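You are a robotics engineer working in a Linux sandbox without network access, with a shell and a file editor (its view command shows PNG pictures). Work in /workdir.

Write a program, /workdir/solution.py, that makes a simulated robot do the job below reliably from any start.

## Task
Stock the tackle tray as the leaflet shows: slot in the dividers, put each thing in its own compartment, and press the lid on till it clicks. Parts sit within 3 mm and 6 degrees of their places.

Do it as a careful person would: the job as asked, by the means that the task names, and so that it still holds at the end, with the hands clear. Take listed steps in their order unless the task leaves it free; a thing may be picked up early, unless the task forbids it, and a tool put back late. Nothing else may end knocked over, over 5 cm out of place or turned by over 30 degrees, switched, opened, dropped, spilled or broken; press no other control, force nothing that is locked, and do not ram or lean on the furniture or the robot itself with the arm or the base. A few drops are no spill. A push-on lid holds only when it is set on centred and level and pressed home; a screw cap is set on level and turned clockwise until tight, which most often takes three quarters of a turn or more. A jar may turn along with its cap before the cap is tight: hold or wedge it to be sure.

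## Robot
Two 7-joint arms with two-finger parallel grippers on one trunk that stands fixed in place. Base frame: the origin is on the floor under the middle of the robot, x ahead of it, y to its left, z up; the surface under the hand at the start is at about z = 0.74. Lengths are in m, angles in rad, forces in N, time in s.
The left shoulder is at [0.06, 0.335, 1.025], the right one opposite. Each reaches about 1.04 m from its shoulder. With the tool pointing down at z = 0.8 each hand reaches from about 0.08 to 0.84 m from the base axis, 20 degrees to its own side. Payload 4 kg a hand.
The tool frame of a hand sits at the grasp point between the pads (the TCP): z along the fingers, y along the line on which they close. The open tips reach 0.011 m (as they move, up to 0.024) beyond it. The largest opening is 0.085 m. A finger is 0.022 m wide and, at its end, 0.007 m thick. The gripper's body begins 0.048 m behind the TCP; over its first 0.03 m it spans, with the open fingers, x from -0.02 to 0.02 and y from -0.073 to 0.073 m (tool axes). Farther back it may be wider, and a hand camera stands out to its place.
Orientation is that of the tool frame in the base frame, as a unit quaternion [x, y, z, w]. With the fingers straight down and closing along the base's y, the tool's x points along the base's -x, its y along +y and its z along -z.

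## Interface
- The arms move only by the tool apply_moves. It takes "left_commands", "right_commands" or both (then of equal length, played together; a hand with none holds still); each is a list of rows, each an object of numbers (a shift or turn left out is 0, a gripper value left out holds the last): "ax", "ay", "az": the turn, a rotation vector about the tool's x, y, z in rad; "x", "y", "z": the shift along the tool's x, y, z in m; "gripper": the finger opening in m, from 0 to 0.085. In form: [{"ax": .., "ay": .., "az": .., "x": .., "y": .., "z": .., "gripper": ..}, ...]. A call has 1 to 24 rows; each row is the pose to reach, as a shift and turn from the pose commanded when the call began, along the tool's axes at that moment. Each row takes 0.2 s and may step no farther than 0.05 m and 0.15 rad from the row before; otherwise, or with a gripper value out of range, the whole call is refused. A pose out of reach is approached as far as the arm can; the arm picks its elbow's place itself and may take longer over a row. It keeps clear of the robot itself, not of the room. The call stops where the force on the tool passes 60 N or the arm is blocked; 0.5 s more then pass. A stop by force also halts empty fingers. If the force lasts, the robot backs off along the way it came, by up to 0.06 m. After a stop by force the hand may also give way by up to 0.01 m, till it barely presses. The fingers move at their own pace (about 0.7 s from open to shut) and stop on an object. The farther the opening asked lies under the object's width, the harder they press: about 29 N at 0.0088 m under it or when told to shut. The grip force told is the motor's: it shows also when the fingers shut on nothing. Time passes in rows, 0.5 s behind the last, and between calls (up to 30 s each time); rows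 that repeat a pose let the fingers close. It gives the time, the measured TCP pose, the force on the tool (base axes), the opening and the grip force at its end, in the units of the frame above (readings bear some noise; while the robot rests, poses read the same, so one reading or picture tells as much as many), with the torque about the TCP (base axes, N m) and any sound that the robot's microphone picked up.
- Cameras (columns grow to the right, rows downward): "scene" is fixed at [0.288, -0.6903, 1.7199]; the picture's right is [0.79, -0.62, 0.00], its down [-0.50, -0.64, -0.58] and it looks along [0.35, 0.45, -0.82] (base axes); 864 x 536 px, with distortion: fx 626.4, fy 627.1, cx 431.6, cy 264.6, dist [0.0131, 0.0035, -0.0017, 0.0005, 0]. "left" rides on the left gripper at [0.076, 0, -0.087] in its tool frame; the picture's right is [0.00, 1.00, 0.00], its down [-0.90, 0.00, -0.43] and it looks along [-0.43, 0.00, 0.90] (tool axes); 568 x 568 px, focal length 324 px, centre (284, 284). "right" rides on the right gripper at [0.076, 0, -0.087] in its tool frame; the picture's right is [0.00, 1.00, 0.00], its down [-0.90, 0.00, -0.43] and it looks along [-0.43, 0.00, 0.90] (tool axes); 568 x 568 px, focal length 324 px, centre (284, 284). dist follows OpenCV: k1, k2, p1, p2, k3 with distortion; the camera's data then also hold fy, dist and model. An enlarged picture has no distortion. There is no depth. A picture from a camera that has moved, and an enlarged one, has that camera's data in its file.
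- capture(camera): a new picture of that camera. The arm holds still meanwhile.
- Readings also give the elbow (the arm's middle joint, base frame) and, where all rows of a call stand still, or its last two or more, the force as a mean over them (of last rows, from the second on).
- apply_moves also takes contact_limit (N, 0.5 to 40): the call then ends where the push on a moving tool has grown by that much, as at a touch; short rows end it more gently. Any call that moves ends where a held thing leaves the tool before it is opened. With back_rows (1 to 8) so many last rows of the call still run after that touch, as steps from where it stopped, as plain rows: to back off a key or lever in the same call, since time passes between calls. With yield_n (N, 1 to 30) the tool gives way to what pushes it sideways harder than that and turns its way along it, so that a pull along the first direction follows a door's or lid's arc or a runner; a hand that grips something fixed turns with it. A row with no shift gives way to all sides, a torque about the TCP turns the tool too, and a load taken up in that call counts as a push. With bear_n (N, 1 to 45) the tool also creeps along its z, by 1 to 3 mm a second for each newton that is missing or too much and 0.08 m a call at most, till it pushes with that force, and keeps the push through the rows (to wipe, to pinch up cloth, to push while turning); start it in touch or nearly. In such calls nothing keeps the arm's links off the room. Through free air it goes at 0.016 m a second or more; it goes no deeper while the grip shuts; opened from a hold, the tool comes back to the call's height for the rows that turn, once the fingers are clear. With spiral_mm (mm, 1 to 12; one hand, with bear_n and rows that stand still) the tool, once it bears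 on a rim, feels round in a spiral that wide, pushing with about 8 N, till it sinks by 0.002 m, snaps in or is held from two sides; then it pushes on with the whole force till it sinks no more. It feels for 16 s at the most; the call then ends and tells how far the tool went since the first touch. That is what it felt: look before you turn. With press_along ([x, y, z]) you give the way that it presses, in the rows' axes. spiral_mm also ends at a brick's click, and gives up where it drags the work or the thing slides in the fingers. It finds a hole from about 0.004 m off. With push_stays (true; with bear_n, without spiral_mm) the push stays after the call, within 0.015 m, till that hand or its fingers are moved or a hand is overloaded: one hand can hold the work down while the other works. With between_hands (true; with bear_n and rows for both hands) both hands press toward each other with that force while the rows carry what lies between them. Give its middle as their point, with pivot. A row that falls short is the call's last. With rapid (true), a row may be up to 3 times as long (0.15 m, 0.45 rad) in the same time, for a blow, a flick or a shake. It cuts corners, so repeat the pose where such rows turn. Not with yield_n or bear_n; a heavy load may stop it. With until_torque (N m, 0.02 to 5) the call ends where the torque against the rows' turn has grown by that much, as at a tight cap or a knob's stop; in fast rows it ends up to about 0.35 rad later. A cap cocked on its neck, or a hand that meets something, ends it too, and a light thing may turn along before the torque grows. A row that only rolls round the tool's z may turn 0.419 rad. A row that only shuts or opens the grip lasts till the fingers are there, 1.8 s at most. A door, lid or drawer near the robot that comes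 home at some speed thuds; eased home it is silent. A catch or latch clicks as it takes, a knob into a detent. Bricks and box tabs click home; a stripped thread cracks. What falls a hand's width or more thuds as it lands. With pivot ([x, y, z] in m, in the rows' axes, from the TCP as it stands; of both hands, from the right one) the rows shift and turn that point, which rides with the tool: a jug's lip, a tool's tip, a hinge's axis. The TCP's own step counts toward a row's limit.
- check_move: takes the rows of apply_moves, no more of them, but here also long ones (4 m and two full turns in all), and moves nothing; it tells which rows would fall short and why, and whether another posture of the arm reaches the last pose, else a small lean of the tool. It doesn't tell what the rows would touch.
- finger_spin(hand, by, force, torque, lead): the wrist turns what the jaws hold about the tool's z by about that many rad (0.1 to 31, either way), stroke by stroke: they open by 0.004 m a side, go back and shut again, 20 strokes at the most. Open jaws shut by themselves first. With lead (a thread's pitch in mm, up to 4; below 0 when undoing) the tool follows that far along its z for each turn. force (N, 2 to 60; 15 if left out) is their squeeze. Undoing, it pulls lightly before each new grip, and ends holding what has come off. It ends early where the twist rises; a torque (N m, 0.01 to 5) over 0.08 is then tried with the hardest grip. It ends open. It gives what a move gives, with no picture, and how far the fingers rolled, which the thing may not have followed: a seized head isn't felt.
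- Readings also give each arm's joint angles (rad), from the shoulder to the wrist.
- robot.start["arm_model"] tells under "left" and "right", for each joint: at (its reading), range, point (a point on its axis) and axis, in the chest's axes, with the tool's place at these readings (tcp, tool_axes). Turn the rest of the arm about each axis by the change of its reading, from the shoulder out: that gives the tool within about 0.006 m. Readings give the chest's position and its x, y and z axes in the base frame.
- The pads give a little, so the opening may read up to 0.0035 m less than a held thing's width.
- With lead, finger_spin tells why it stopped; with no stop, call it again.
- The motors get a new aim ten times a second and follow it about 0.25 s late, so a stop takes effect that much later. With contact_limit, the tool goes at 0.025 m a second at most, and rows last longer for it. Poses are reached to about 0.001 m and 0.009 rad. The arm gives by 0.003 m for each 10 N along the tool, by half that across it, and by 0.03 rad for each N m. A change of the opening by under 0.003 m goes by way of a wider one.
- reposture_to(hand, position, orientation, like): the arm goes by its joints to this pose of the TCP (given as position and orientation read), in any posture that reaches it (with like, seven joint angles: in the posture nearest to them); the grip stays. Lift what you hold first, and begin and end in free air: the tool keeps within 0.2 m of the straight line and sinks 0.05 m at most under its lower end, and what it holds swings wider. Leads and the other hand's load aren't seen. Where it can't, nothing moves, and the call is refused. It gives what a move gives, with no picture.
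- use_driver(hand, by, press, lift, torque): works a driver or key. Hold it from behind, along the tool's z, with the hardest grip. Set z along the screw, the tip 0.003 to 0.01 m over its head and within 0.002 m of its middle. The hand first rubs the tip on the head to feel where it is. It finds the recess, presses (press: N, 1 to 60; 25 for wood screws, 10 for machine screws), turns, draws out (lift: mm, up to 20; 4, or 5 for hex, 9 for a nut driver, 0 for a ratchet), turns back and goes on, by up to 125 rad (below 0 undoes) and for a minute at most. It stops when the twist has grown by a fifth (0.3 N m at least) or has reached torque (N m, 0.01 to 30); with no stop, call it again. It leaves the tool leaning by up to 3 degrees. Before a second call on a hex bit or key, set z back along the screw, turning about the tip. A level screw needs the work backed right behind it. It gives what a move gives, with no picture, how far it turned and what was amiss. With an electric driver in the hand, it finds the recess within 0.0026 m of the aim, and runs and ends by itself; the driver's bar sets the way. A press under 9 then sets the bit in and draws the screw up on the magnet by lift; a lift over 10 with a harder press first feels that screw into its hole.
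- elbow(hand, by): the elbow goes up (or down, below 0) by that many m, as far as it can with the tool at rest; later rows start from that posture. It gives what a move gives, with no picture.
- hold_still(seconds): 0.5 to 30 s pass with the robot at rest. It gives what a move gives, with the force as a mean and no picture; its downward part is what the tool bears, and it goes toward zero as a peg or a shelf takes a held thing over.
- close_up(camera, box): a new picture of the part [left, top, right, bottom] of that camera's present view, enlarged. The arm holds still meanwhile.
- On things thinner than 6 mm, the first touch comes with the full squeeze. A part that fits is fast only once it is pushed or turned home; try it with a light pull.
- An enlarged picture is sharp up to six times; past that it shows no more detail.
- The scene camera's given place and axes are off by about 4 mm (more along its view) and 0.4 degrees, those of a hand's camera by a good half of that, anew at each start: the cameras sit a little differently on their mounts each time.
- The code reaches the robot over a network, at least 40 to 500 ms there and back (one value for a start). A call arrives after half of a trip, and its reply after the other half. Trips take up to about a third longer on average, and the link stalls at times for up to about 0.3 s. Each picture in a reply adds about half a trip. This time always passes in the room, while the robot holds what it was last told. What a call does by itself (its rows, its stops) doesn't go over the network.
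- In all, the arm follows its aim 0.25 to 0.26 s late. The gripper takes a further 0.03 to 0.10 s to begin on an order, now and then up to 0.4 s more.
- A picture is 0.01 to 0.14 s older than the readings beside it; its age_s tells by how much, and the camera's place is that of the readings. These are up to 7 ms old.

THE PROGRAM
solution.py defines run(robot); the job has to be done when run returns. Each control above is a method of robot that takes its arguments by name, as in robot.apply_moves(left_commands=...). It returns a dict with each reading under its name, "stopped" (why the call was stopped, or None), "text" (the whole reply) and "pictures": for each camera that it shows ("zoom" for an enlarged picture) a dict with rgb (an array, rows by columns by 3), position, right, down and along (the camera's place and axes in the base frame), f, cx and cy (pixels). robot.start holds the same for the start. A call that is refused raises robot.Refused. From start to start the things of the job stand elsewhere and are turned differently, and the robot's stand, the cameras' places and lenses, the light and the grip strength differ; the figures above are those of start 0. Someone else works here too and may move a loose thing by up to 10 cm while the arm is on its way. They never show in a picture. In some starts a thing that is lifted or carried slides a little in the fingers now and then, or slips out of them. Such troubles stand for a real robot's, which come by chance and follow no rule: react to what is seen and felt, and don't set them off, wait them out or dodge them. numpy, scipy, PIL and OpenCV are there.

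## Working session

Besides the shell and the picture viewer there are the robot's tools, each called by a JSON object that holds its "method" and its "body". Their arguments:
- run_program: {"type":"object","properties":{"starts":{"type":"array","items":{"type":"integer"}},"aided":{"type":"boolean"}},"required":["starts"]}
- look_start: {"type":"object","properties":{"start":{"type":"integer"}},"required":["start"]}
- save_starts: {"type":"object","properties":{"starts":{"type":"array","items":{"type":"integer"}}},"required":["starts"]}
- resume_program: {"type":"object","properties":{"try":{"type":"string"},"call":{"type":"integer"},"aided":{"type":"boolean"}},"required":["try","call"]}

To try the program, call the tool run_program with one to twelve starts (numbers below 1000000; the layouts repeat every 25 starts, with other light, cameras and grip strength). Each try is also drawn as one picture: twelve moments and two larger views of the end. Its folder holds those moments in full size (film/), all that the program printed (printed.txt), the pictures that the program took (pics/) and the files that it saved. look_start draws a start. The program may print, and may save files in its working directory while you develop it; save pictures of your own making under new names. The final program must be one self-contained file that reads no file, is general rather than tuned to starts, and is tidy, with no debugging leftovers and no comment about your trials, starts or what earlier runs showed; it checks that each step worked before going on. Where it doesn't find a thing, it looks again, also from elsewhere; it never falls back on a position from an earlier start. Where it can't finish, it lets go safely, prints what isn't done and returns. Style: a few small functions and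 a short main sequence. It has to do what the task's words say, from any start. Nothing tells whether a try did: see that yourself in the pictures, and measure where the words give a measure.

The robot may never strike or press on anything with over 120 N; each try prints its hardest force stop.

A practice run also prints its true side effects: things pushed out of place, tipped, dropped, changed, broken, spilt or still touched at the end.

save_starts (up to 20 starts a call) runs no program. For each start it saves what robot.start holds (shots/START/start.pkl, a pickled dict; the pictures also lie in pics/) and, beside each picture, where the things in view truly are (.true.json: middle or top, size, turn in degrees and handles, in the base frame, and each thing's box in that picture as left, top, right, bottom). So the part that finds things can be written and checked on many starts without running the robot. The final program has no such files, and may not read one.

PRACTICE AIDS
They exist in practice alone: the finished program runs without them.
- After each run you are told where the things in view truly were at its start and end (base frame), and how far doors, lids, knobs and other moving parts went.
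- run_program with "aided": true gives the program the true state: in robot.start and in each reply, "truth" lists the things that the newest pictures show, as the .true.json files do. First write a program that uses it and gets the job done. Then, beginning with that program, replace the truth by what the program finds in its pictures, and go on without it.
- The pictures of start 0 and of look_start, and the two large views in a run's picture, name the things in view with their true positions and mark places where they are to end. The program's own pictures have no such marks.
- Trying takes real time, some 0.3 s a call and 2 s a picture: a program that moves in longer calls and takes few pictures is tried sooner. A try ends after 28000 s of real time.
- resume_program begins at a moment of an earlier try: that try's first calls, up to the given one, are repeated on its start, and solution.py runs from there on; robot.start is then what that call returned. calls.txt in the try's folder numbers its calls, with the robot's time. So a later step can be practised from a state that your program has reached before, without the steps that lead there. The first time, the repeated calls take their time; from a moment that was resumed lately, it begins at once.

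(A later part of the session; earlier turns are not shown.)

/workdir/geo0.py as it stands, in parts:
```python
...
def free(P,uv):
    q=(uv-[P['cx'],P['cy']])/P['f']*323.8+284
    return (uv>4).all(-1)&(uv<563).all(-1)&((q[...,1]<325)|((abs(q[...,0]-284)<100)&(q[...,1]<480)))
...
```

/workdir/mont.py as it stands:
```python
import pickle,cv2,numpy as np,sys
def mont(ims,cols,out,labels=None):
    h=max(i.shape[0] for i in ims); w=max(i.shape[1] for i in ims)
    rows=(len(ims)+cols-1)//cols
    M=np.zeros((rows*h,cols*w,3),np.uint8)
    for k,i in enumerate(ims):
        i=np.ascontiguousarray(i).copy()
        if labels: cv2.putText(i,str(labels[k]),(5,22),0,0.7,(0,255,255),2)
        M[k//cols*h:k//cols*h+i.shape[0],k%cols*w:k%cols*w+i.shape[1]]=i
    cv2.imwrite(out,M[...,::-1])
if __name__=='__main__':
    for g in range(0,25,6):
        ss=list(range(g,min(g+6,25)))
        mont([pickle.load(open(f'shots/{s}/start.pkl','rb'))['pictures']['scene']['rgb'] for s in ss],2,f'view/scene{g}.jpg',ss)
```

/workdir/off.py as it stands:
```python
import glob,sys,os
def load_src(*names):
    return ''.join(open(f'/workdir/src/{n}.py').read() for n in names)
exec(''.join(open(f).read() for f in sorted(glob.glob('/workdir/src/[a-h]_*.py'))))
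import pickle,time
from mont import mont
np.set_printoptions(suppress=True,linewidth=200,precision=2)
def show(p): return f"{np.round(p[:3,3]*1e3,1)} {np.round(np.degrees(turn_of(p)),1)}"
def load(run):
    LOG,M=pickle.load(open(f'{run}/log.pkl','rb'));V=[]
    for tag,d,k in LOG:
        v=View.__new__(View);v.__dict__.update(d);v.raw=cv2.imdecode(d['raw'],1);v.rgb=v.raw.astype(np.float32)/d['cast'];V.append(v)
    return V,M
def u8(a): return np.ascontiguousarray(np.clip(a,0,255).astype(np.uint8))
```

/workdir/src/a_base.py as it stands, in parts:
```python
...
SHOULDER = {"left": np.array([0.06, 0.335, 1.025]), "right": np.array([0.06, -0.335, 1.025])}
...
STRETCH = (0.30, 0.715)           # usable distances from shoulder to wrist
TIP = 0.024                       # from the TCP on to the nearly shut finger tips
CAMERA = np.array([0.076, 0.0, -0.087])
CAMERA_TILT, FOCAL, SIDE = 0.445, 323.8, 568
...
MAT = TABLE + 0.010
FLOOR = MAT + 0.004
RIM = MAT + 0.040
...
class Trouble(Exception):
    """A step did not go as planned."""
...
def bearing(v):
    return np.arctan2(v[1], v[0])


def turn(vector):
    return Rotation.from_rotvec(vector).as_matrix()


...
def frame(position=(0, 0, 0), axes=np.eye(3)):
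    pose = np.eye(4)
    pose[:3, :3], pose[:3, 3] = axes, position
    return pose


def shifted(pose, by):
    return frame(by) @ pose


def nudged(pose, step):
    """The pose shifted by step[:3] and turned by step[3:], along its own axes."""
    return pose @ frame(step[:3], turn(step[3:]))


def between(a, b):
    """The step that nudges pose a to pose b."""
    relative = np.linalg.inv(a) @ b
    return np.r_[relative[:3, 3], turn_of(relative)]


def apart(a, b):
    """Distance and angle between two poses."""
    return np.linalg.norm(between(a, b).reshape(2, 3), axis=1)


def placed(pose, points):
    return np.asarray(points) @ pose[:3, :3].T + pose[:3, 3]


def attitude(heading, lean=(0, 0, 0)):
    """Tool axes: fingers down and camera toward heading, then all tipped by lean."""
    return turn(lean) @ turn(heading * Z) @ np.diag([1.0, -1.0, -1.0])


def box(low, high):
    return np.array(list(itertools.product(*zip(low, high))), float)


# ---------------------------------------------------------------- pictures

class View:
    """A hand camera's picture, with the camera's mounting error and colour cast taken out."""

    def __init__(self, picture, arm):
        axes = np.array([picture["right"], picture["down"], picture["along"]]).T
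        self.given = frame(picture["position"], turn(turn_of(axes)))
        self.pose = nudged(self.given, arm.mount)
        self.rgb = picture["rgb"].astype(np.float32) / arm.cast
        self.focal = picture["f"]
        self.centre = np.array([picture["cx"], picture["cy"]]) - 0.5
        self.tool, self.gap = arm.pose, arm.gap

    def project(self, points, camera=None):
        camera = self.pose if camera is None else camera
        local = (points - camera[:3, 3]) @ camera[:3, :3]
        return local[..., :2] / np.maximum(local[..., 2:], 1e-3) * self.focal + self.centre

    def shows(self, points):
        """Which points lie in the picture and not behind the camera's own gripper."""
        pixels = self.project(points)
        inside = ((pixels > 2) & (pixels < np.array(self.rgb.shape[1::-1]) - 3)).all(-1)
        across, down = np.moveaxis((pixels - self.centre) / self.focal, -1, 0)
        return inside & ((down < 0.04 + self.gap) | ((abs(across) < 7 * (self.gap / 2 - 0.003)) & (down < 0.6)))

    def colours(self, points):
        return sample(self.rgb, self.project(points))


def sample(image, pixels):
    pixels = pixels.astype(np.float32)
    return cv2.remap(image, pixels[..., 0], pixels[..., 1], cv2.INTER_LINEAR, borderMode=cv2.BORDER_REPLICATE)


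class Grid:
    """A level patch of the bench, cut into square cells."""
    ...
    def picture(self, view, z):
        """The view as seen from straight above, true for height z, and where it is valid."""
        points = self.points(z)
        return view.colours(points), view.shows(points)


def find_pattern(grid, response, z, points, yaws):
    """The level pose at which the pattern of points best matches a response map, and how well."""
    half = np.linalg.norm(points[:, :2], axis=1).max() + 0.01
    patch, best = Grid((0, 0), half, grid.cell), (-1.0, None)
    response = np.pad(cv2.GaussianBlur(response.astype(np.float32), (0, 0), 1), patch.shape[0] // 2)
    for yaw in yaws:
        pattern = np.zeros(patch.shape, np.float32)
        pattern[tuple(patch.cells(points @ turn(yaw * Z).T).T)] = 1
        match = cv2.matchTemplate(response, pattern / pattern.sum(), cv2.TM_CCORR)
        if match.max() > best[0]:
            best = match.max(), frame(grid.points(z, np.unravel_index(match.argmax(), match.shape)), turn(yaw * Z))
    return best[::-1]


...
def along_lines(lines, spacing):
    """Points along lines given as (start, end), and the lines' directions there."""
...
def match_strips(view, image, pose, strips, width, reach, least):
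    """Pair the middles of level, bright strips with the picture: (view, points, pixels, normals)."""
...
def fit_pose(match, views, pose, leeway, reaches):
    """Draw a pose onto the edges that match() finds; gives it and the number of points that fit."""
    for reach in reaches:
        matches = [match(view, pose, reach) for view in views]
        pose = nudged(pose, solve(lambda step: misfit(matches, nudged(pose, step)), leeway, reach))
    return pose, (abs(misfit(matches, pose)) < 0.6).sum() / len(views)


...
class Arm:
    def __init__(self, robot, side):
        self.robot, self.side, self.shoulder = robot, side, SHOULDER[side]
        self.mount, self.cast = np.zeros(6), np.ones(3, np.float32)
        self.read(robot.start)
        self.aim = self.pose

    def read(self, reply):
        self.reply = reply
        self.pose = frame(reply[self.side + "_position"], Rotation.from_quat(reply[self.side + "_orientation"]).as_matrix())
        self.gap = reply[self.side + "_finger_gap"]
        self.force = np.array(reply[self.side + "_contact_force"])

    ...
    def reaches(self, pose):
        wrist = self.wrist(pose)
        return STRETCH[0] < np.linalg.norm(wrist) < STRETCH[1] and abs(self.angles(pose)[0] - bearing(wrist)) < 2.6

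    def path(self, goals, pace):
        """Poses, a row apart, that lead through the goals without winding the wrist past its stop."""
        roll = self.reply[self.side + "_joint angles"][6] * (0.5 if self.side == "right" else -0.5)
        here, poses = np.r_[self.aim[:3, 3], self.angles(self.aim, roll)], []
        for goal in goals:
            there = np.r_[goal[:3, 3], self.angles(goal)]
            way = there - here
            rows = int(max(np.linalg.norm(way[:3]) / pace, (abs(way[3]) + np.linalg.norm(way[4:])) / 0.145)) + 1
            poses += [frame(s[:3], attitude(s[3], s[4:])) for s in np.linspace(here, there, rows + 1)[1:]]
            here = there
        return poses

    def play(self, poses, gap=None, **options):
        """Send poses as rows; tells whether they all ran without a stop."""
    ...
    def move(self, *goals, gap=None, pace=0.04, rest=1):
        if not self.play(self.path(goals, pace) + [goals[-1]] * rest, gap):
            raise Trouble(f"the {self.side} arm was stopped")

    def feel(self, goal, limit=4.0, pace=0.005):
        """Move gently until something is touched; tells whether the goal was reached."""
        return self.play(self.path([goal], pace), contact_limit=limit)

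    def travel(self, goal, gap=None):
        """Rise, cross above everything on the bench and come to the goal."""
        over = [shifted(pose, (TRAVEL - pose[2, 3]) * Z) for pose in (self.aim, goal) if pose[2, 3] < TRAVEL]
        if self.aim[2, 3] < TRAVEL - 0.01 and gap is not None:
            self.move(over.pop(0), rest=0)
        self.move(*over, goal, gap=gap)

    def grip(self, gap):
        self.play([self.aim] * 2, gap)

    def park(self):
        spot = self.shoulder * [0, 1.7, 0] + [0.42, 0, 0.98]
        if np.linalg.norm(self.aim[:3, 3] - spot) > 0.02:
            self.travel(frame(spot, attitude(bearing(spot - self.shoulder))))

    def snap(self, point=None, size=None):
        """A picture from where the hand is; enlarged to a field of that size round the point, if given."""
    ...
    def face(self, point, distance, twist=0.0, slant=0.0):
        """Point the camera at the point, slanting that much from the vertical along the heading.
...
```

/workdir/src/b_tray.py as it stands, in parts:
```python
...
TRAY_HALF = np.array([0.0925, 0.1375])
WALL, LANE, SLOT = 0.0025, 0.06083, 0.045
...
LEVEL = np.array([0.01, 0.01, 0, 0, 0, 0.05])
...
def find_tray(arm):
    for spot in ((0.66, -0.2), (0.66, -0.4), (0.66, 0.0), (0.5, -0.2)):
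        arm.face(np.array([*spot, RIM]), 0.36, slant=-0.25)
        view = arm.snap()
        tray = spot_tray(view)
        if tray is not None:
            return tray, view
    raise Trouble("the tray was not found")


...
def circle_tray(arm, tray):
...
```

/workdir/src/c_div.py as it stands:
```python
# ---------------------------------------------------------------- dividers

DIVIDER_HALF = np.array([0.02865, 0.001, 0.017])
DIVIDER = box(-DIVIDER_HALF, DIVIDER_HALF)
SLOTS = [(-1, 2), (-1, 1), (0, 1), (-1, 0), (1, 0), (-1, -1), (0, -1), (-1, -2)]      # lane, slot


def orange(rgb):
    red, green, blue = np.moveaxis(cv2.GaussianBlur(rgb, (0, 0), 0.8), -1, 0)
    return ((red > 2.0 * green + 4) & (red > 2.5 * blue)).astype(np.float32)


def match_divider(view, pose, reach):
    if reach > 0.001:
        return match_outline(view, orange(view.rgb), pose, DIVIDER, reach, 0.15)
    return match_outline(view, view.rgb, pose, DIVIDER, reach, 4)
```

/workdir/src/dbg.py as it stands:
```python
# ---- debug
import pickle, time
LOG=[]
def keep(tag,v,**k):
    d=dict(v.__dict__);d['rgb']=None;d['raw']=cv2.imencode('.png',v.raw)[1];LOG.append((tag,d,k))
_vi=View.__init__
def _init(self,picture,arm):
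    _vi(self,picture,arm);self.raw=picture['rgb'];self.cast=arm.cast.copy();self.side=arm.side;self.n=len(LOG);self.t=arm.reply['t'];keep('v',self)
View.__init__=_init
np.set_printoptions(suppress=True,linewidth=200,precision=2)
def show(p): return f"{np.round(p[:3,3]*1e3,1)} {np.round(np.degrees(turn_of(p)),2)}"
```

View /workdir/view/a.jpg

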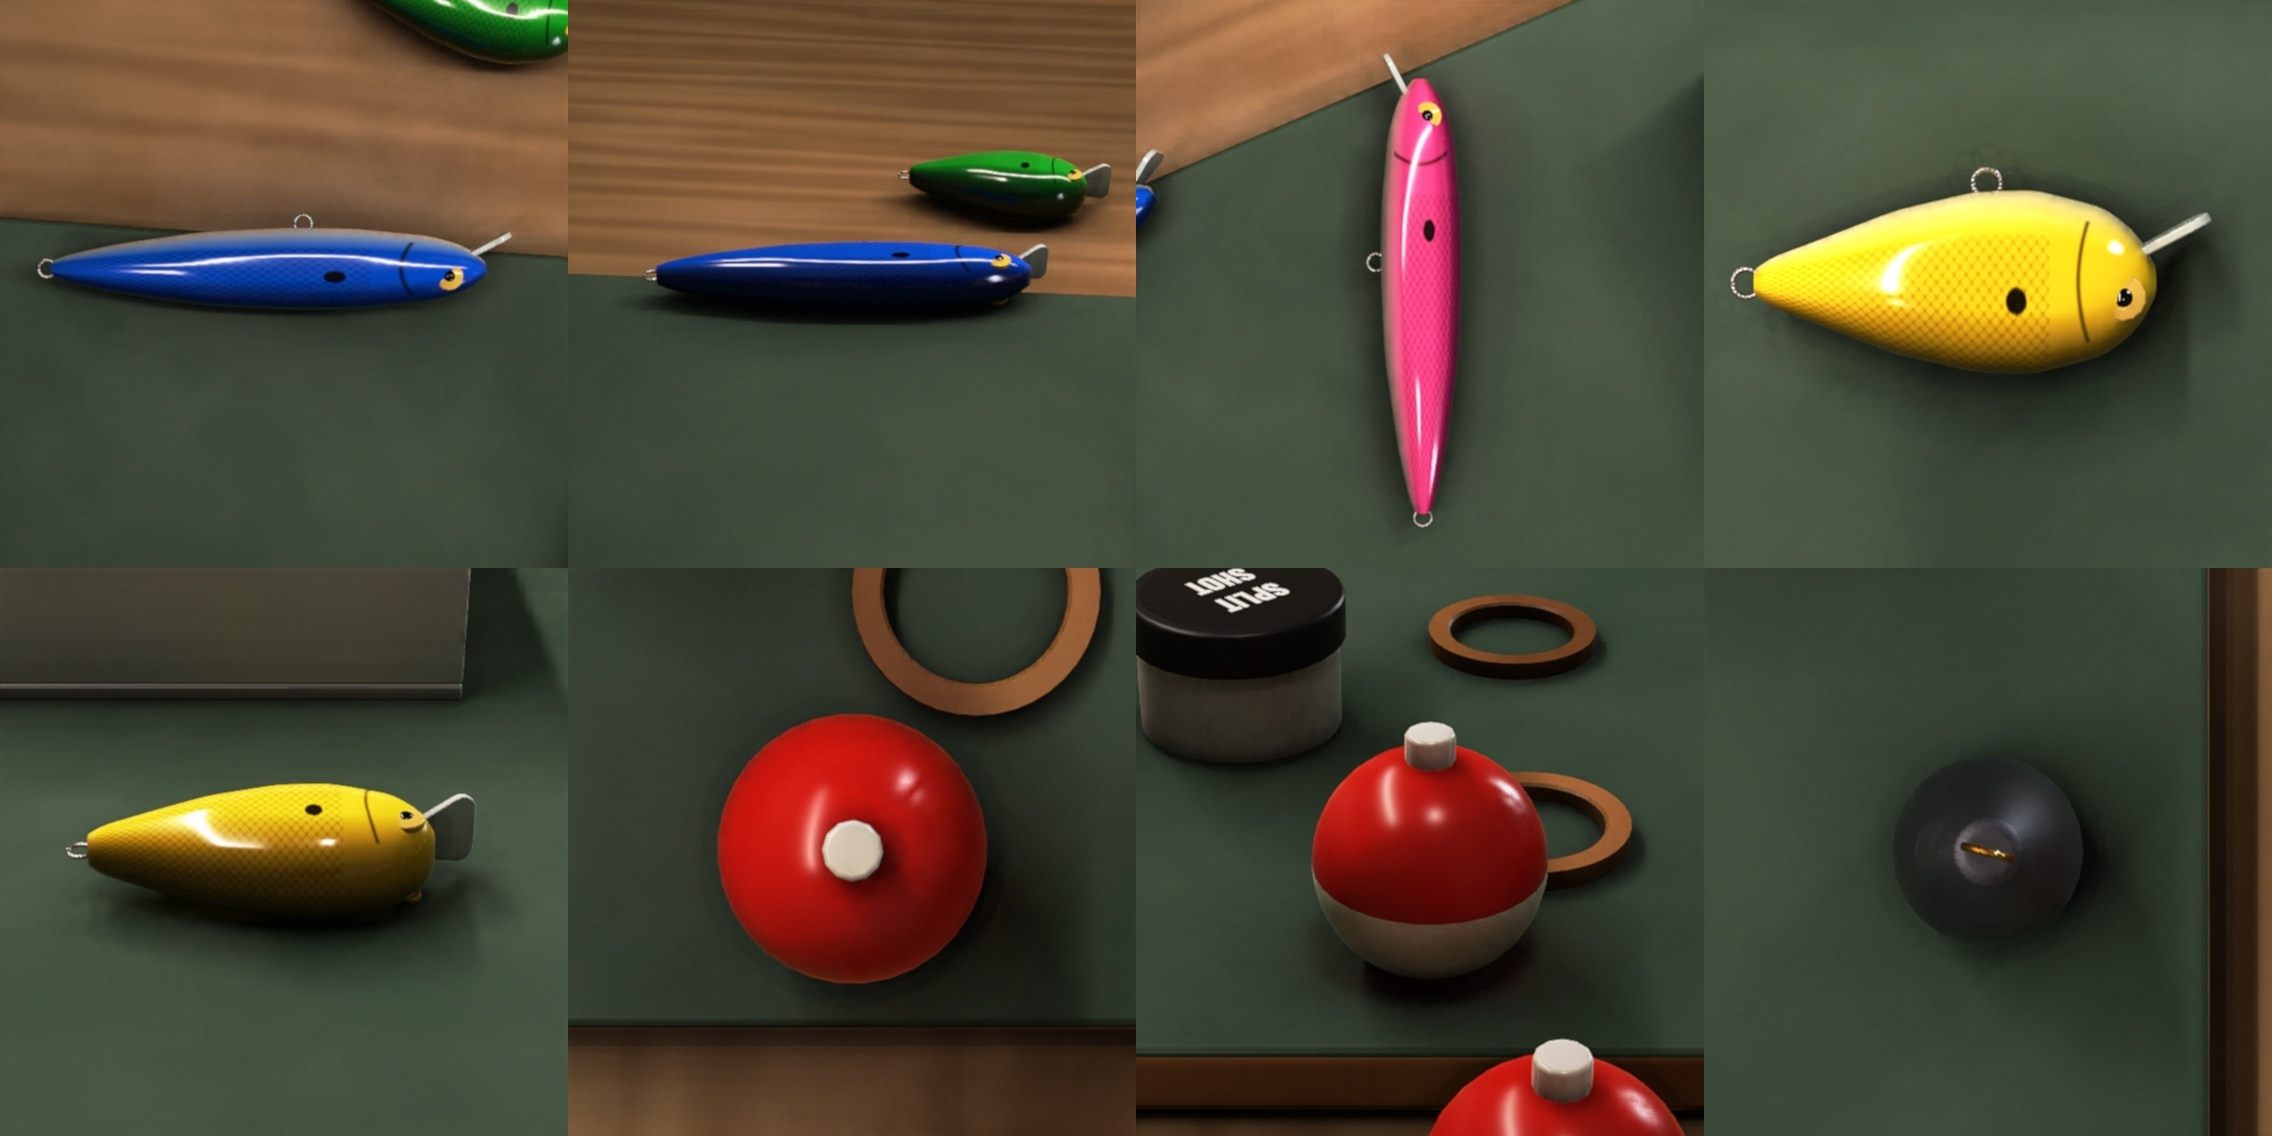

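```bash
cd /workdir && python - <<'E'
import re
s=open('src/a_base.py').read()
s=s.replace('''TIP = 0.024                       # from the TCP on to the nearly shut finger tips
''','')
s=s.replace('''    return np.array(list(itertools.product(*zip(low, high))), float)
''','''    return np.array(list(itertools.product(*zip(low, high))), float)


def tip_length(gap):
    """How far the finger tips reach beyond the TCP; they swing on an arc."""
    return np.sqrt(0.057 ** 2 - (gap / 2 - 0.005) ** 2) - 0.0326


def pinch(point, axes, gap):
    """The tool pose that has the middle of the finger tips at the point."""
    return frame(point - tip_length(gap) * axes[:, 2], axes)


def hand_boxes(gap):
    """Boxes round a hand, in its tool frame: pads, their backs and the links, in pairs; then body and camera."""
    inner, tip = gap / 2, tip_length(gap)
    finger = [box((-0.011, inner, tip - 0.038), (0.011, inner + 0.007, tip)),
              box((-0.007, inner, tip - 0.038), (0.007, inner + 0.014, tip - 0.007)),
              box((-0.02, inner, -0.048), (0.02, inner + 0.032, tip - 0.038))]
    return [part * [1, side, 1] for part in finger for side in (1, -1)] + [
        box((-0.038, -0.065, -0.16), (0.038, 0.065, -0.048)), box((-0.06, -0.03, -0.125), (0.1, 0.03, -0.075))]
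''')
s=s.replace('''        self.tool, self.gap = arm.pose, arm.gap
''','''        self.free = np.ones(self.rgb.shape[:2], np.uint8)
        self.free[max(0, int(self.centre[1] + 0.6 * self.focal)):] = 0
        self.hide(placed(arm.pose, hand_boxes(arm.gap)[:6]))
        self.hide(placed(arm.other.pose, hand_boxes(arm.other.gap)))
        self.free = cv2.erode(self.free, np.ones((int(self.focal / 80) + 3,) * 2), borderValue=0)

    def hide(self, boxes):
        for corners in boxes:
            if placed(np.linalg.inv(self.pose), corners)[:, 2].min() > 0.02:
                cv2.fillConvexPoly(self.free, cv2.convexHull(self.project(corners).astype(np.int32)), 0)
''')
a=s.index('        """Which points lie in the picture and not behind');b=s.index('    def colours')
s=s[:a]+'''        """Which points lie in the picture and not behind a hand."""
        return sample(self.free, self.project(points)) > 0

'''+s[b:]
s=s.replace('''    pixels = pixels.astype(np.float32)
    return cv2.remap(image, pixels[..., 0], pixels[..., 1], cv2.INTER_LINEAR, borderMode=cv2.BORDER_REPLICATE)
''','''    sheet = np.clip(pixels, -9, 9999).astype(np.float32).reshape(len(pixels), -1, 2)
    values = cv2.remap(image, sheet, None, cv2.INTER_LINEAR, borderMode=cv2.BORDER_REPLICATE)
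    return values.reshape(pixels.shape[:-1] + image.shape[2:])
''')
s=s.replace('''        self.robot, self.side, self.shoulder = robot, side, SHOULDER[side]
''','''        self.robot, self.side, self.shoulder, self.other = robot, side, SHOULDER[side], None
''')
open('src/a_base.py','w').write(s)
s=open('off.py').read()
s=s.replace("v.rgb=v.raw.astype(np.float32)/d['cast'];V.append(v)","""v.rgb=v.raw.astype(np.float32)/d['cast'];V.append(v)
        if 'free' not in d:
            v.free=np.ones(v.rgb.shape[:2],np.uint8);v.free[max(0,int(v.centre[1]+.6*v.focal)):]=0;v.hide(placed(v.tool,hand_boxes(v.gap)[:6]));v.free=cv2.erode(v.free,np.ones((int(v.focal/80)+3,)*2),borderValue=0)
        else: v.free=cv2.imdecode(d['free'],0)""")
open('off.py','w').write(s)
s=open('src/dbg.py').read()
s=s.replace("d['rgb']=None;","d['rgb']=None;d['free']=cv2.imencode('.png',v.free)[1];").replace("self.raw=picture['rgb'];","self.raw=picture['rgb'];self.tool=arm.pose;self.gap=arm.gap;self.other=(arm.other.pose,arm.other.gap);")
open('src/dbg.py','w').write(s)
E
ls runs; cat > t4.py <<'E'
from off import *
V,M=load('runs/010_start26');print(M.keys(),len(V))
ims=[]
for v,o in ((V[0],None),(V[9],None),(V[11],None),(V[-4],M['other']),(V[-3],None),(V[-2],M['other2'])):
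    if o is not None: v.hide(placed(o,hand_boxes(.034)))
    im=u8(255*(v.rgb/255)**.6);cv2.drawContours(im,cv2.findContours(v.free,cv2.RETR_LIST,1)[0],-1,(0,255,255),1);ims.append(im)
mont(ims,3,'view/a.jpg')
E
python t4.py
```

```text
002_start1
004_start1
005_start22
006_start22
007_start1
008_start1
009_start16
009_start19
009_start27
009_start36
009_start42
009_start53
010_start16
010_start26
011_start22
dict_keys(['tray', 'other']) 27Traceback (most recent call last):
  File "/workdir/t4.py", line 4, in <module>
    for v,o in ((V[0],None),(V[9],None),(V[11],None),(V[-4],M['other']),(V[-3],None),(V[-2],M['other2'])):
                                                                                            ~^^^^^^^^^^
KeyError: 'other2'
```

View /workdir/view/a.jpg

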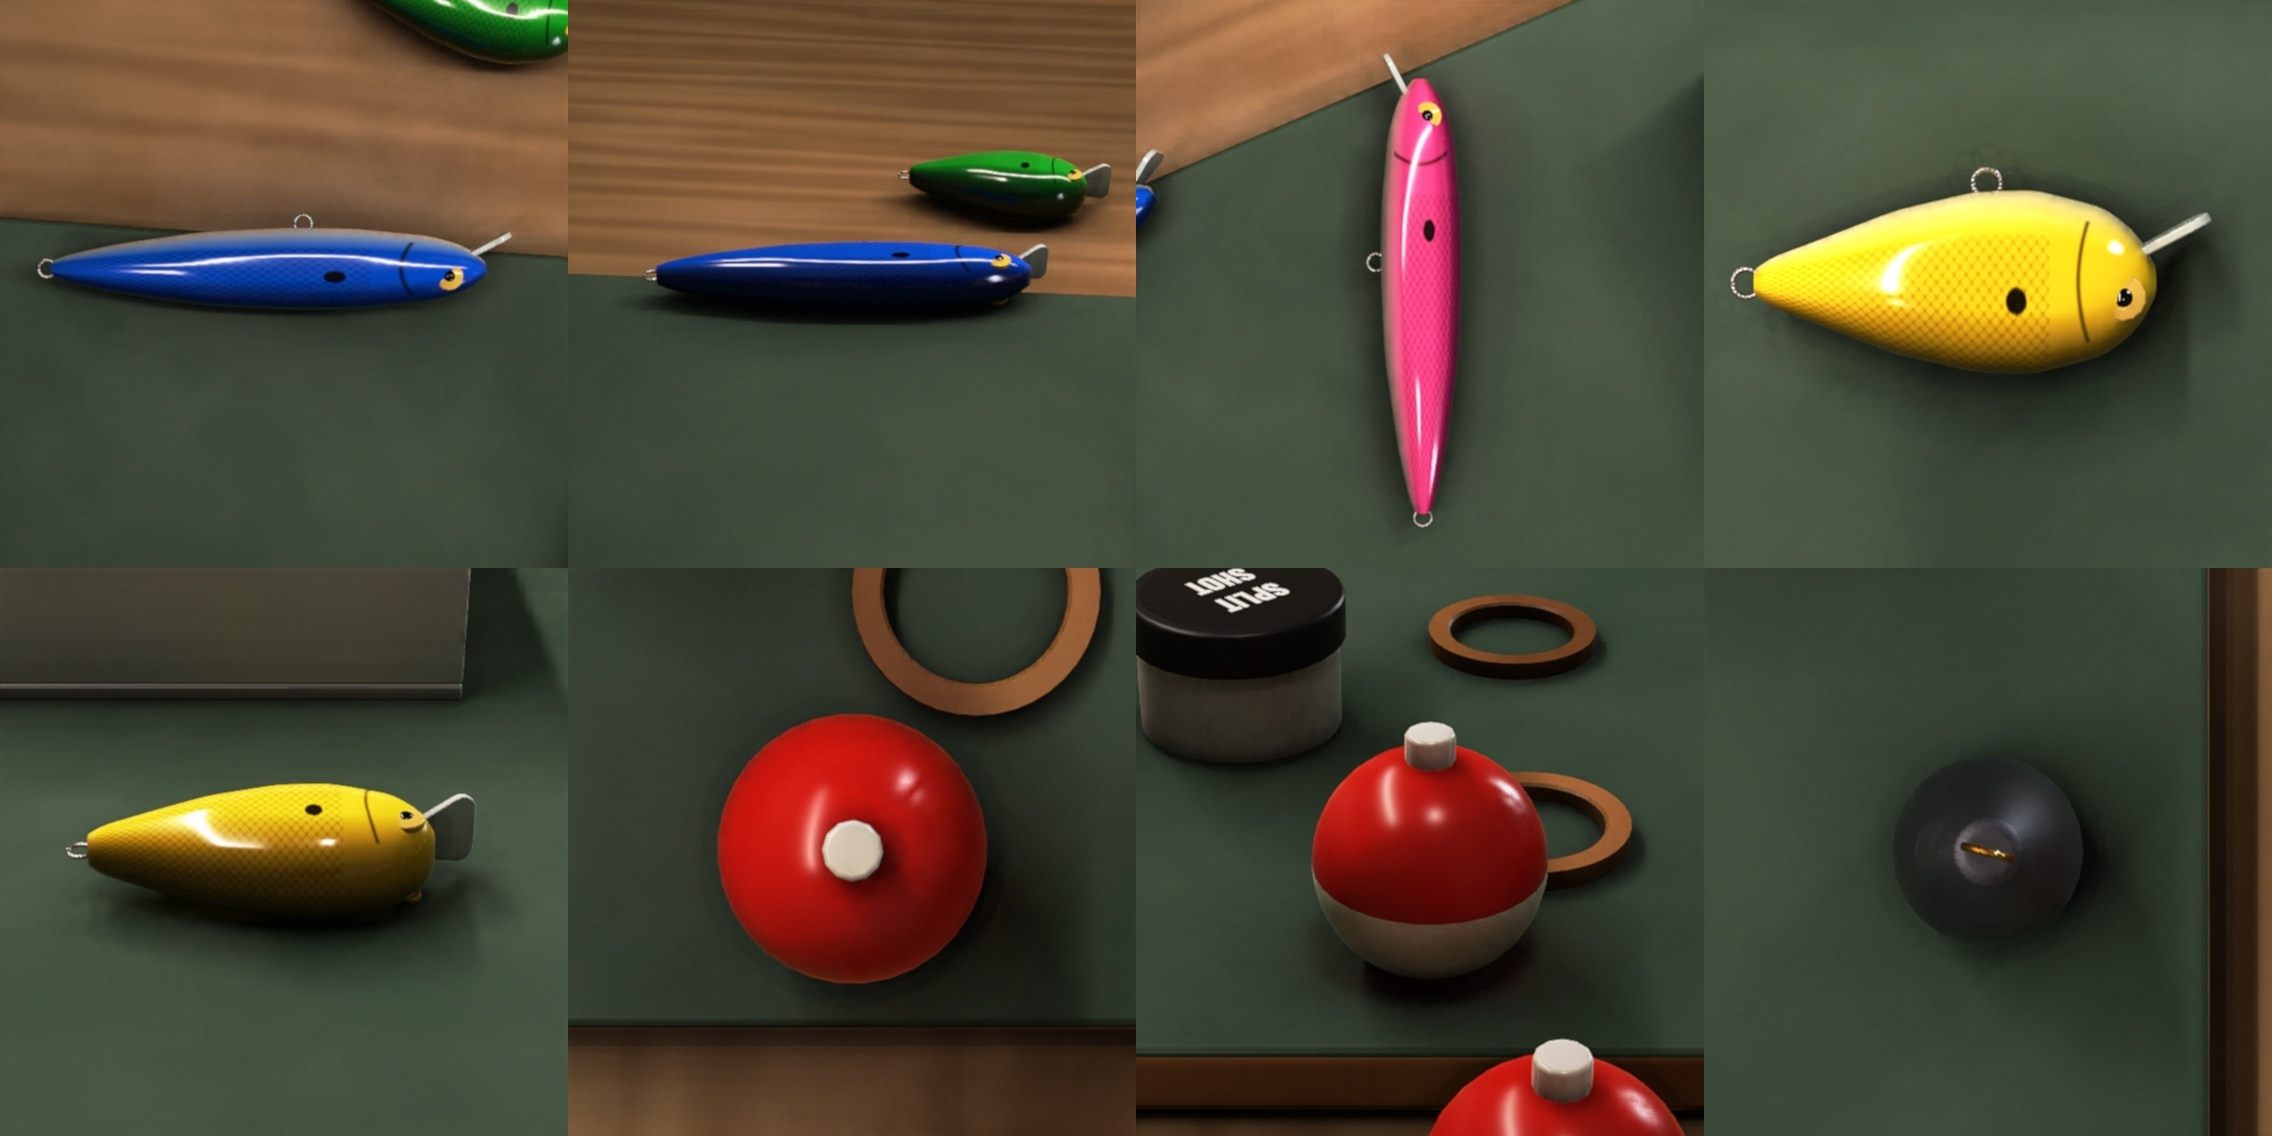

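```bash
cd /workdir && rm view/a.jpg; cat > t4.py <<'E'
from off import *
V,M=load('runs/010_start26')
W,N=load('runs/009_start27')
ims=[]
for v,o in ((W[N['rack']],None),(V[9],None),(V[11],None),(V[-1],None),(V[12],V[11].tool),(V[26],V[25].tool)):
    if o is not None: v.hide(placed(o,hand_boxes(.002)))
    im=u8(255*(v.rgb/255)**.6);cv2.drawContours(im,cv2.findContours(v.free,cv2.RETR_LIST,1)[0],-1,(0,255,255),1);ims.append(cv2.resize(im,(450,450),interpolation=cv2.INTER_AREA))
mont(ims,3,'view/a.jpg')
E
python t4.py
```

```text
(no output)
```

View /workdir/view/a.jpg

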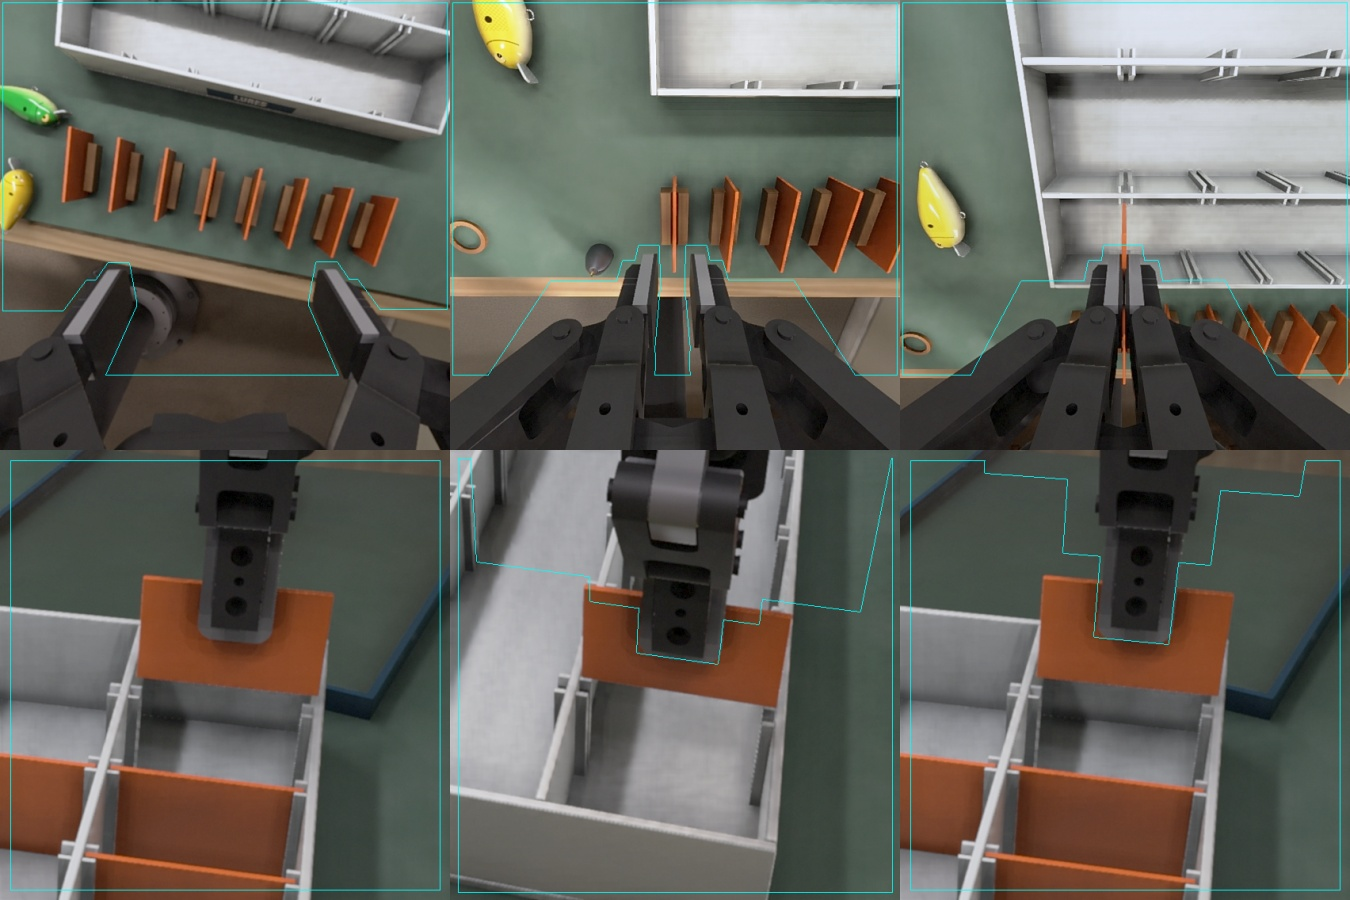

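```bash
cd /workdir && python - <<'E'
s=open('src/a_base.py').read()
s=s.replace('''              box((-0.02, inner, -0.048), (0.02, inner + 0.032, tip - 0.038))]
''','''              np.r_[box((-0.014, inner, tip - 0.038), (0.014, inner + 0.024, 0))[::2],
                    box((-0.02, inner, -0.048), (0.02, 0.06 + 0.3 * inner, 0))[::2]]]
''')
s=s.replace("(abs(way[3]) + np.linalg.norm(way[4:])) / 0.145)","(abs(way[3]) + np.linalg.norm(way[4:])) / min(0.145, 25 * pace))")
s=s.replace('''    def feel(self, goal, limit=4.0, pace=0.005):
        """Move gently until something is touched; tells whether the goal was reached."""
        return self.play(self.path([goal], pace), contact_limit=limit)
''','''    def feel(self, *goals, limit=4.0, pace=0.005):
        """Move gently until something is touched; tells whether the last goal was reached."""
        return self.play(self.path(goals, pace), contact_limit=limit)
''')
s=s.replace('''        """Rise, cross above everything on the bench and come to the goal."""
''','''        """Rise, cross above everything on the bench and come to the goal."""
        if (apart(self.aim, goal) < 1e-4).all():
            return
''')
s=s.replace('''def find_pattern(''','''def find_blobs(view, mask, z, least):
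    """Patches of a mask, of that area at least, as if they lay at height z: (pose, length, width, area)."""
    grid = Grid(view.pose[:3, 3], 0.35)
    points = grid.points(z)
    flat = (sample(mask, view.project(points)) > 0.5) & view.shows(points)
    blobs = []
    for contour in cv2.findContours(flat.T.astype(np.uint8), cv2.RETR_EXTERNAL, cv2.CHAIN_APPROX_SIMPLE)[0]:
        area = cv2.contourArea(contour) * grid.cell ** 2
        if area > least:
            middle, sides, angle = cv2.minAreaRect(contour)
            pose = frame(grid.points(z, middle), turn(np.radians(angle + 90 * (sides[1] > sides[0])) * Z))
            blobs.append((pose, (max(sides) + 1) * grid.cell, (min(sides) + 1) * grid.cell, area))
    return blobs


def find_pattern(''')
s=s.replace('''def between(a, b):''','''def cocked(pose, corner, shift, tilt):
    """The pose tipped about one of its corners and shifted, along its own axes."""
    return pose @ frame(np.add(corner, shift), turn(tilt)) @ frame(np.negative(corner))


def between(a, b):''')
open('src/a_base.py','w').write(s)
E
cat >> src/b_tray.py <<'E'
class Bench:
    """The two arms and what is known of the tray."""

    def __init__(self, robot):
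        self.left, self.right = Arm(robot, "left"), Arm(robot, "right")
        self.left.other, self.right.other = self.right, self.left
        self.tray = None

    def calibrate(self):
        self.left.park()
        tray = find_tray(self.right)
        self.tray = calibrate(self.right, circle_tray(self.right, tray), tray, LEVEL)
        self.right.park()
        calibrate(self.left, circle_tray(self.left, self.tray), self.tray, LEVEL)

    def watch(self, arm):
        """Hold the arm's camera on the tray from its own side, out of the other arm's way."""
        side = np.sign(arm.shoulder[1])
        point = np.round(self.tray[:3, 3] + 0.06 * side * Y, 2)
        arm.face(point, 0.42, side * np.pi / 2 - bearing(point - arm.shoulder), -0.95)

    def refit_tray(self, view):
        tray, count = fit_pose(match_tray, [view], self.tray, LEVEL, (0.006, 0.002, 0.001))
        if count < 25:
            raise Trouble("the tray is not where it was")
        return tray

    def two_views(self, arm, point, size):
        """Enlarged views of a point over the tray from both hands, made to agree on where the tray is."""
        self.watch(arm.other)
        self.tray = self.refit_tray(arm.snap())
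        views = [arm.snap(point, size), arm.other.snap(point, max(size, 0.15))]
        views[1].pose = self.tray @ np.linalg.inv(self.refit_tray(views[1])) @ views[1].pose
        return views

    def in_tray(self, pose, margin=0.0):
        return (abs(between(self.tray, pose)[:2]) < TRAY_HALF + margin).all()


E
sed -i 's/            return tray, view/            return tray/' src/b_tray.py
cat >> src/c_div.py <<'E'
def find_divider(bench):
    """The leftmost divider that stands outside the tray."""
    arm = bench.right
    for x, y in ((-0.17, 0), (-0.17, -0.2), (-0.17, 0.1)):
        arm.face(placed(bench.tray, (x, y, 0)), 0.22, slant=-0.2)
        view = arm.snap()
        blobs = find_blobs(view, orange(view.rgb), MAT + DIVIDER_HALF[2], 3e-5)
        for pose, length, _, _ in sorted(blobs, key=lambda blob: -blob[0][1, 3]):
            if 0.045 < length < 0.09 and not bench.in_tray(pose):
                pose, count = fit_pose(match_divider, [view], pose, 2 * LEVEL, (0.005, 0.002))
                print('  cand',show(pose),count)
                if count > 40:
                    return pose if pose[0, 0] > 0 else nudged(pose, [0, 0, 0, 0, 0, np.pi])
    raise Trouble("no divider was found")


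def slot_divider(bench, lane, slot):
    arm, place = bench.right, frame((lane * LANE, slot * SLOT, FLOOR + DIVIDER_HALF[2] - RIM))
    bench.watch(arm.other)
    holds = (pinch(0.003 * Z, attitude(0, -lean * Y), 0) for lean in np.arange(0, 0.6, 0.03))
    hold = next(hold for hold in holds if arm.reaches(shifted(bench.tray @ place @ hold, 0.07 * Z)))
    pose = find_divider(bench)
    arm.travel(shifted(pose @ hold, 0.06 * Z), gap=0.016)
    p0=pose
    pose, count = fit_pose(match_divider, [arm.snap(pose[:3, 3], 0.09)], pose, LEVEL, (0.004, 0.002))
    print('  hover',between(p0,pose)*1e3,count)
    if count < 40:
        raise Trouble("the divider is not where it was")
    arm.move(shifted(pose @ hold, 0.02 * Z), rest=0)
    if not arm.feel(pose @ hold):
        raise Trouble("the fingers met something")
    arm.grip(0)
    print('  grip',arm.gap,arm.force)
    corner, tilt = -DIVIDER_HALF * [1, 0, 1], -0.14 * Y
    arm.travel(cocked(bench.tray @ place, corner, (0.0012, 0, 0.042), tilt) @ hold)
    pose = arm.pose @ np.linalg.inv(hold)
    views = bench.two_views(arm, pose[:3, 3], 0.1)
    p0=pose
    pose, count = fit_pose(match_divider, views[1:], pose, [0.005, 0.0001, 0.005, 0.002, 0.1, 0.002], (0.008, 0.004, 0.002, 0.0006, 0.0006))
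    print('  in hand',between(p0,pose)*1e3,count,'track',between(arm.aim,arm.pose)*1e3,'tray',show(bench.tray))
    if count < 40:
        raise Trouble("the divider is not in the fingers")
    hold, goal = np.linalg.inv(pose) @ arm.aim, bench.tray @ place
    way = [cocked(goal, corner, (x, 0, z), k * tilt) @ hold for x, z, k in
           ((0.0012, 0.05, 1), (0.0012, 0.04, 1), (0.0012, 0.0325, 1), (-0.001, 0.0325, 1), (-0.0012, 0.031, 0), (-0.0007, 0.025, 0), (-0.0007, -0.005, 0))]
    arm.move(*way[:2], pace=0.005)
    print('  pre',between(arm.aim,arm.pose)*1e3)
    r=arm.feel(*way[2:6], limit=6, pace=0.001)
    print('  enter',r,arm.force,between(goal@hold,arm.pose)*1e3)
    r=arm.feel(way[6], limit=8, pace=0.003)
    print('  seat',r,arm.force,between(goal@hold,arm.pose)*1e3,extra(arm))
    arm.grip(0.012)
    arm.move(shifted(arm.aim, 0.04 * Z), rest=0)


E
cat > src/g_lid.py <<'E'
# ---------------------------------------------------------------- the lid
# Its frame lies in the middle of the underside of its skirt, with y along the handle.

LID_HALF, LID_TOP, HANDLE_TOP = np.array([0.0944, 0.1394]), 0.0098, 0.028
LID_CORNERS = np.c_[LID_HALF * [(1, 1), (-1, 1), (-1, -1), (1, -1)], [LID_TOP] * 4]
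LID_FRAME = along_lines([(0.98 * a + 0.02 * b, 0.02 * a + 0.98 * b) for a, b in zip(LID_CORNERS, np.roll(LID_CORNERS, 1, 0))], 0.004)
HANDLE = along_lines([[(x, -0.03, HANDLE_TOP), (x, 0.03, HANDLE_TOP)] for x in (-0.003, 0, 0.003)], 0.004)


def navy(rgb):
    """How much bluer than the mat and the wood each pixel is."""
    red, green, blue = np.moveaxis(rgb, -1, 0)
    return np.maximum(100 * (blue - np.maximum(red, 0.5 * (red + green))) / (cv2.blur(green, (15, 15)) + 15), 0)


def match_lid(view, pose, reach):
    return match_strips(view, navy(view.rgb), pose, LID_FRAME, 0.0026, reach, 1.0)


def spot_lid(view):
    grid = Grid(view.pose[:3, 3], 0.4, 0.002)
    points = grid.points(MAT + LID_TOP)
    response = np.minimum(sample(navy(view.rgb), view.project(points)) / 20, 1) * view.shows(points)
    response = cv2.morphologyEx(response, cv2.MORPH_TOPHAT, np.ones((13, 13)))
    pose, score = find_pattern(grid, response, MAT, np.r_[LID_FRAME[0], HANDLE[0]], np.radians(np.arange(-90, 90, 1.5)))
    print('  spot lid',show(pose),score)
    return pose if score > 0.2 else None


def find_lid(bench):
    arm = bench.right
    for x, y in ((-0.1, -0.36), (-0.1, -0.55), (0.05, -0.4), (-0.1, -0.1)):
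        arm.face(placed(bench.tray, (x, y, 0)), 0.34, slant=-0.2)
        pose = spot_lid(arm.snap())
        if pose is not None:
            views = []
            for twist in (1.2, -1.2):
                arm.face(pose[:3, 3], 0.28, twist, -0.35)
                views.append(arm.snap())
            pose, count = fit_pose(match_lid, views, pose, [0.01] * 3 + [0.05] * 3, (0.01, 0.005, 0.002, 0.001))
            print('  lid',show(pose),count)
            if count > 60:
                return pose
    raise Trouble("the lid was not found")


def put_lid(bench):
    arm = bench.right
    bench.watch(arm.other)
    pose = find_lid(bench)
    hold = pinch(0.0135 * Z, attitude(-np.pi / 2), 0.014)
    if not arm.reaches(pose @ hold):
        pose = nudged(pose, [0, 0, 0, 0, 0, np.pi])
    arm.travel(shifted(pose @ hold, 0.025 * Z), gap=0.04)
    if not arm.feel(pose @ hold):
        print('  touched',between(pose@hold,arm.pose)*1e3)
    arm.grip(0)
    print('  grip',arm.gap,arm.force)
    arm.travel(bench.tray @ frame(0.012 * Z) @ hold)
    pose = arm.pose @ np.linalg.inv(hold)
    p0=pose;t0=bench.tray
    views = bench.two_views(arm, placed(pose,(0,0,0)), 0.3)
    pose, count = fit_pose(match_lid, views, pose, [0.005] * 3 + [0.05] * 3, (0.01, 0.005, 0.002, 0.001))
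    print('  in hand',between(p0,pose)*1e3,count,'track',between(arm.aim,arm.pose)*1e3,'tray',between(t0,bench.tray)*1e3,arm.force)
    hold = np.linalg.inv(pose) @ arm.aim
    arm.move(bench.tray @ frame(0.02 * Z) @ hold, bench.tray @ frame(0.004 * Z) @ hold, pace=0.005)
    r=arm.feel(bench.tray @ frame(-0.014 * Z) @ hold, limit=5, pace=0.001)
    print('  set',r,arm.force,arm.reply['right_torque'],between(bench.tray@hold,arm.pose)*1e3,extra(arm))
    arm.other.snap(placed(bench.tray,(-.09,.135,0)),.06)
    for f in (10,20,30,40):
        r=arm.feel(shifted(arm.aim,-.02*Z), limit=f, pace=0.001)
        print('  press',f,r,arm.force,arm.reply['right_torque'],between(bench.tray@hold,arm.pose)*1e3,extra(arm))
        if 'click' in arm.reply['text']: break
    arm.other.snap(placed(bench.tray,(-.09,.135,0)),.06)
    arm.grip(0.04)
    arm.move(shifted(arm.aim, 0.06 * Z), rest=0)
    views = bench.two_views(arm, placed(pose,(0,0,0)), 0.3)
    pose, count = fit_pose(match_lid, views, bench.tray@frame(-.006*Z), [0.005] * 3 + [0.05] * 3, (0.01, 0.005, 0.002, 0.001))
    print('  end',between(bench.tray,pose)*1e3,count)


E
cat >> src/dbg.py <<'E'
def extra(arm): return [l for l in arm.reply['text'].split('\n') if not l.startswith(('left_','right_','t:','chest'))]
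E
cat > src/x_div.py <<'E'
def run(robot):
  M={}
  try:
    b=Bench(robot);b.calibrate();print(show(b.tray))
    for lane,slot in SLOTS:
        print(lane,slot)
        try: slot_divider(b,lane,slot)
        except Trouble as e: print('TROUBLE',e)
    put_lid(b)
    b.right.park();b.left.park()
  finally:
    pickle.dump((LOG,M),open('log.pkl','wb'))
E
cat > mk.sh <<'E'
#!/bin/bash
cd /workdir; cat src/[a-h]_*.py src/dbg.py src/x_$1.py > solution.py; python -m py_compile solution.py
E
chmod +x mk.sh; ./mk.sh div; cat > t4.py <<'E'
from off import *
for r in glob.glob('runs/009*'):
    V,M=load(r);v=V[M['rack']]
    t=time.time();B=find_blobs(v,orange(v.rgb),.767,3e-5);print(r,len(B),time.time()-t)
    print([(round(b[1]*1e3),int(fit_pose(match_divider,[v],b[0],2*LEVEL,(.005,.002))[1])) for b in B])
    t=time.time();p=spot_lid(V[M['lid']]);print(time.time()-t)
E
python t4.py
```

```text
runs/009_start36 9 0.0683906078338623
[(60, 51), (29, 19), (60, 36), (60, 75), (59, 18), (61, 73), (61, 48), (58, 42), (50, 45)]
  spot lid [ 664.8 -436.   750. ] [  0.    0.  -10.5] 0.6720382
0.44401001930236816
runs/009_start27 9 0.029498577117919922
[(61, 48), (60, 42), (61, 73), (60, 40), (60, 47), (61, 69), (62, 53), (21, 15), (62, 51)]
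  spot lid [ 697.5 -612.1  750. ] [ 0.   0.  16.5] 0.6051521
0.44415998458862305
runs/009_start19 9 0.03372454643249512
[(60, 51), (60, 51), (60, 76), (60, 39), (59, 54), (61, 66), (57, 50), (37, 7), (61, 56)]
  spot lid [ 612.2 -553.1  750. ] [ 0.   0.  73.5] 0.5843445
0.4350447654724121
runs/009_start16 9 0.029708147048950195
[(60, 40), (59, 45), (59, 45), (59, 48), (59, 51), (60, 64), (60, 44), (37, 5), (61, 52)]
  spot lid [ 564.7 -612.7  750. ] [ 0.   0.  16.5] 0.5612023
0.44925951957702637
runs/009_start53 9 0.029866933822631836
[(61, 56), (60, 42), (60, 73), (59, 42), (60, 60), (61, 55), (32, 3), (58, 42), (46, 30)]
  spot lid [ 568.5 -473.9  750. ] [  0.   0. -69.] 0.63945913
0.4034566879272461
runs/009_start42 8 0.0311434268951416
[(61, 53), (60, 53), (60, 76), (59, 56), (59, 49), (61, 68), (58, 54), (61, 55)]
  spot lid [ 612.2 -532.3  750. ] [ 0.   0.  88.5] 0.58758795
0.41622424125671387
```

```bash
cd /workdir && cat >> off.py <<'E'
def gam(v): return u8(255*(np.clip(v.rgb,0,255)/255)**.7)
def dots(im,px,c=(0,255,255),r=1):
    for p in px: cv2.circle(im,tuple(np.round(np.clip(p,-99,9999)*16).astype(int).tolist()),int(r*16),c,-1,cv2.LINE_AA,4)
def cont(im,m,c=(0,255,255)): cv2.drawContours(im,cv2.findContours((m>0).astype(np.uint8),cv2.RETR_LIST,1)[0],-1,c,1)
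def small(im,n=400): return cv2.resize(im,(n,n*im.shape[0]//im.shape[1]),interpolation=cv2.INTER_AREA)
E
cat > t4.py <<'E'
from off import *
ims=[]
for r in (36,53):
    V,M=load(f'runs/009_start{r}');v=V[M['rack']]
    im=gam(v);cont(im,orange(v.rgb));ims.append(cv2.resize(im[100:400],None,fx=2,fy=2))
    for b in find_blobs(v,orange(v.rgb),.767,3e-5):
        p,n=fit_pose(match_divider,[v],b[0],2*LEVEL,(.005,.002));print(show(b[0]),show(p),n)
mont(ims,1,'view/a.jpg')
E
python t4.py
```

```text
[518.2  -3.  767. ] [  0.   0. 180.] [518.2  -4.1 767. ] [  0.    0.  179.8] 51.0
[436.7 -19.  767. ] [ 0.  0. 90.] [435.9 -25.7 767. ] [ 0.   0.  92.1] 19.0
[518.4 -38.3 767. ] [0.  0.  2.5] [521.  -38.6 767. ] [0.  0.  2.2] 36.0
[518.2 -75.  767. ] [0. 0. 0.] [520.6 -75.  767. ] [ 0.  0. -0.] 75.0
[ 517.7 -112.   767. ] [  0.   0. 180.] [ 518. -112.  767.] [  0.    0.  179.5] 18.0
[ 517.7 -149.   767. ] [0. 0. 0.] [ 518.8 -148.6  767. ] [ 0.   0.  -0.3] 73.0
[ 517.7 -185.   767. ] [  0.   0. 180.] [ 518.7 -185.2  767. ] [  -0.    -0.  -179.9] 48.0
[ 519.2 -221.5  767. ] [  0.   0. 180.] [ 518.3 -222.4  767. ] [  -0.    -0.  -175.2] 42.0
[ 522.5 -259.4  767. ] [0.  0.  4.8] [ 518.2 -256.8  767. ] [0.  0.  0.5] 45.0
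[468.4  -3.2 767. ] [  0.   0. 180.] [468.3  -3.8 767. ] [  0.    0.  179.7] 56.0
[467.9 -39.2 767. ] [0. 0. 0.] [468.2 -39.3 767. ] [ 0.   0.  -0.3] 42.0
[467.9 -75.2 767. ] [  0.   0. 180.] [470.5 -75.3 767. ] [  -0.    -0.  -179.7] 73.0
[ 468.4 -112.2  767. ] [0. 0. 0.] [ 468.4 -110.9  767. ] [ 0.   0.  -0.2] 42.0
[ 467.9 -149.2  767. ] [  0.   0. 180.] [ 468.8 -148.9  767. ] [  -0.    -0.  -179.3] 60.0
[ 468.4 -185.2  767. ] [  0.   0. 180.] [ 469.1 -185.5  767. ] [  -0.    -0.  -179.8] 55.0
[ 469.9 -206.7  767. ] [  0.   0. 180.] [ 467.7 -212.6  767. ] [  0.    0.  179.8] 3.0
[ 470. -222.  767.] [  0.    0.  178.8] [ 469.1 -222.5  767. ] [  -0.    -0.  -175.4] 42.0
[ 475.6 -259.1  767. ] [0.  0.  2.9] [ 478.  -256.9  767. ] [0.  0.  0.5] 30.0
```

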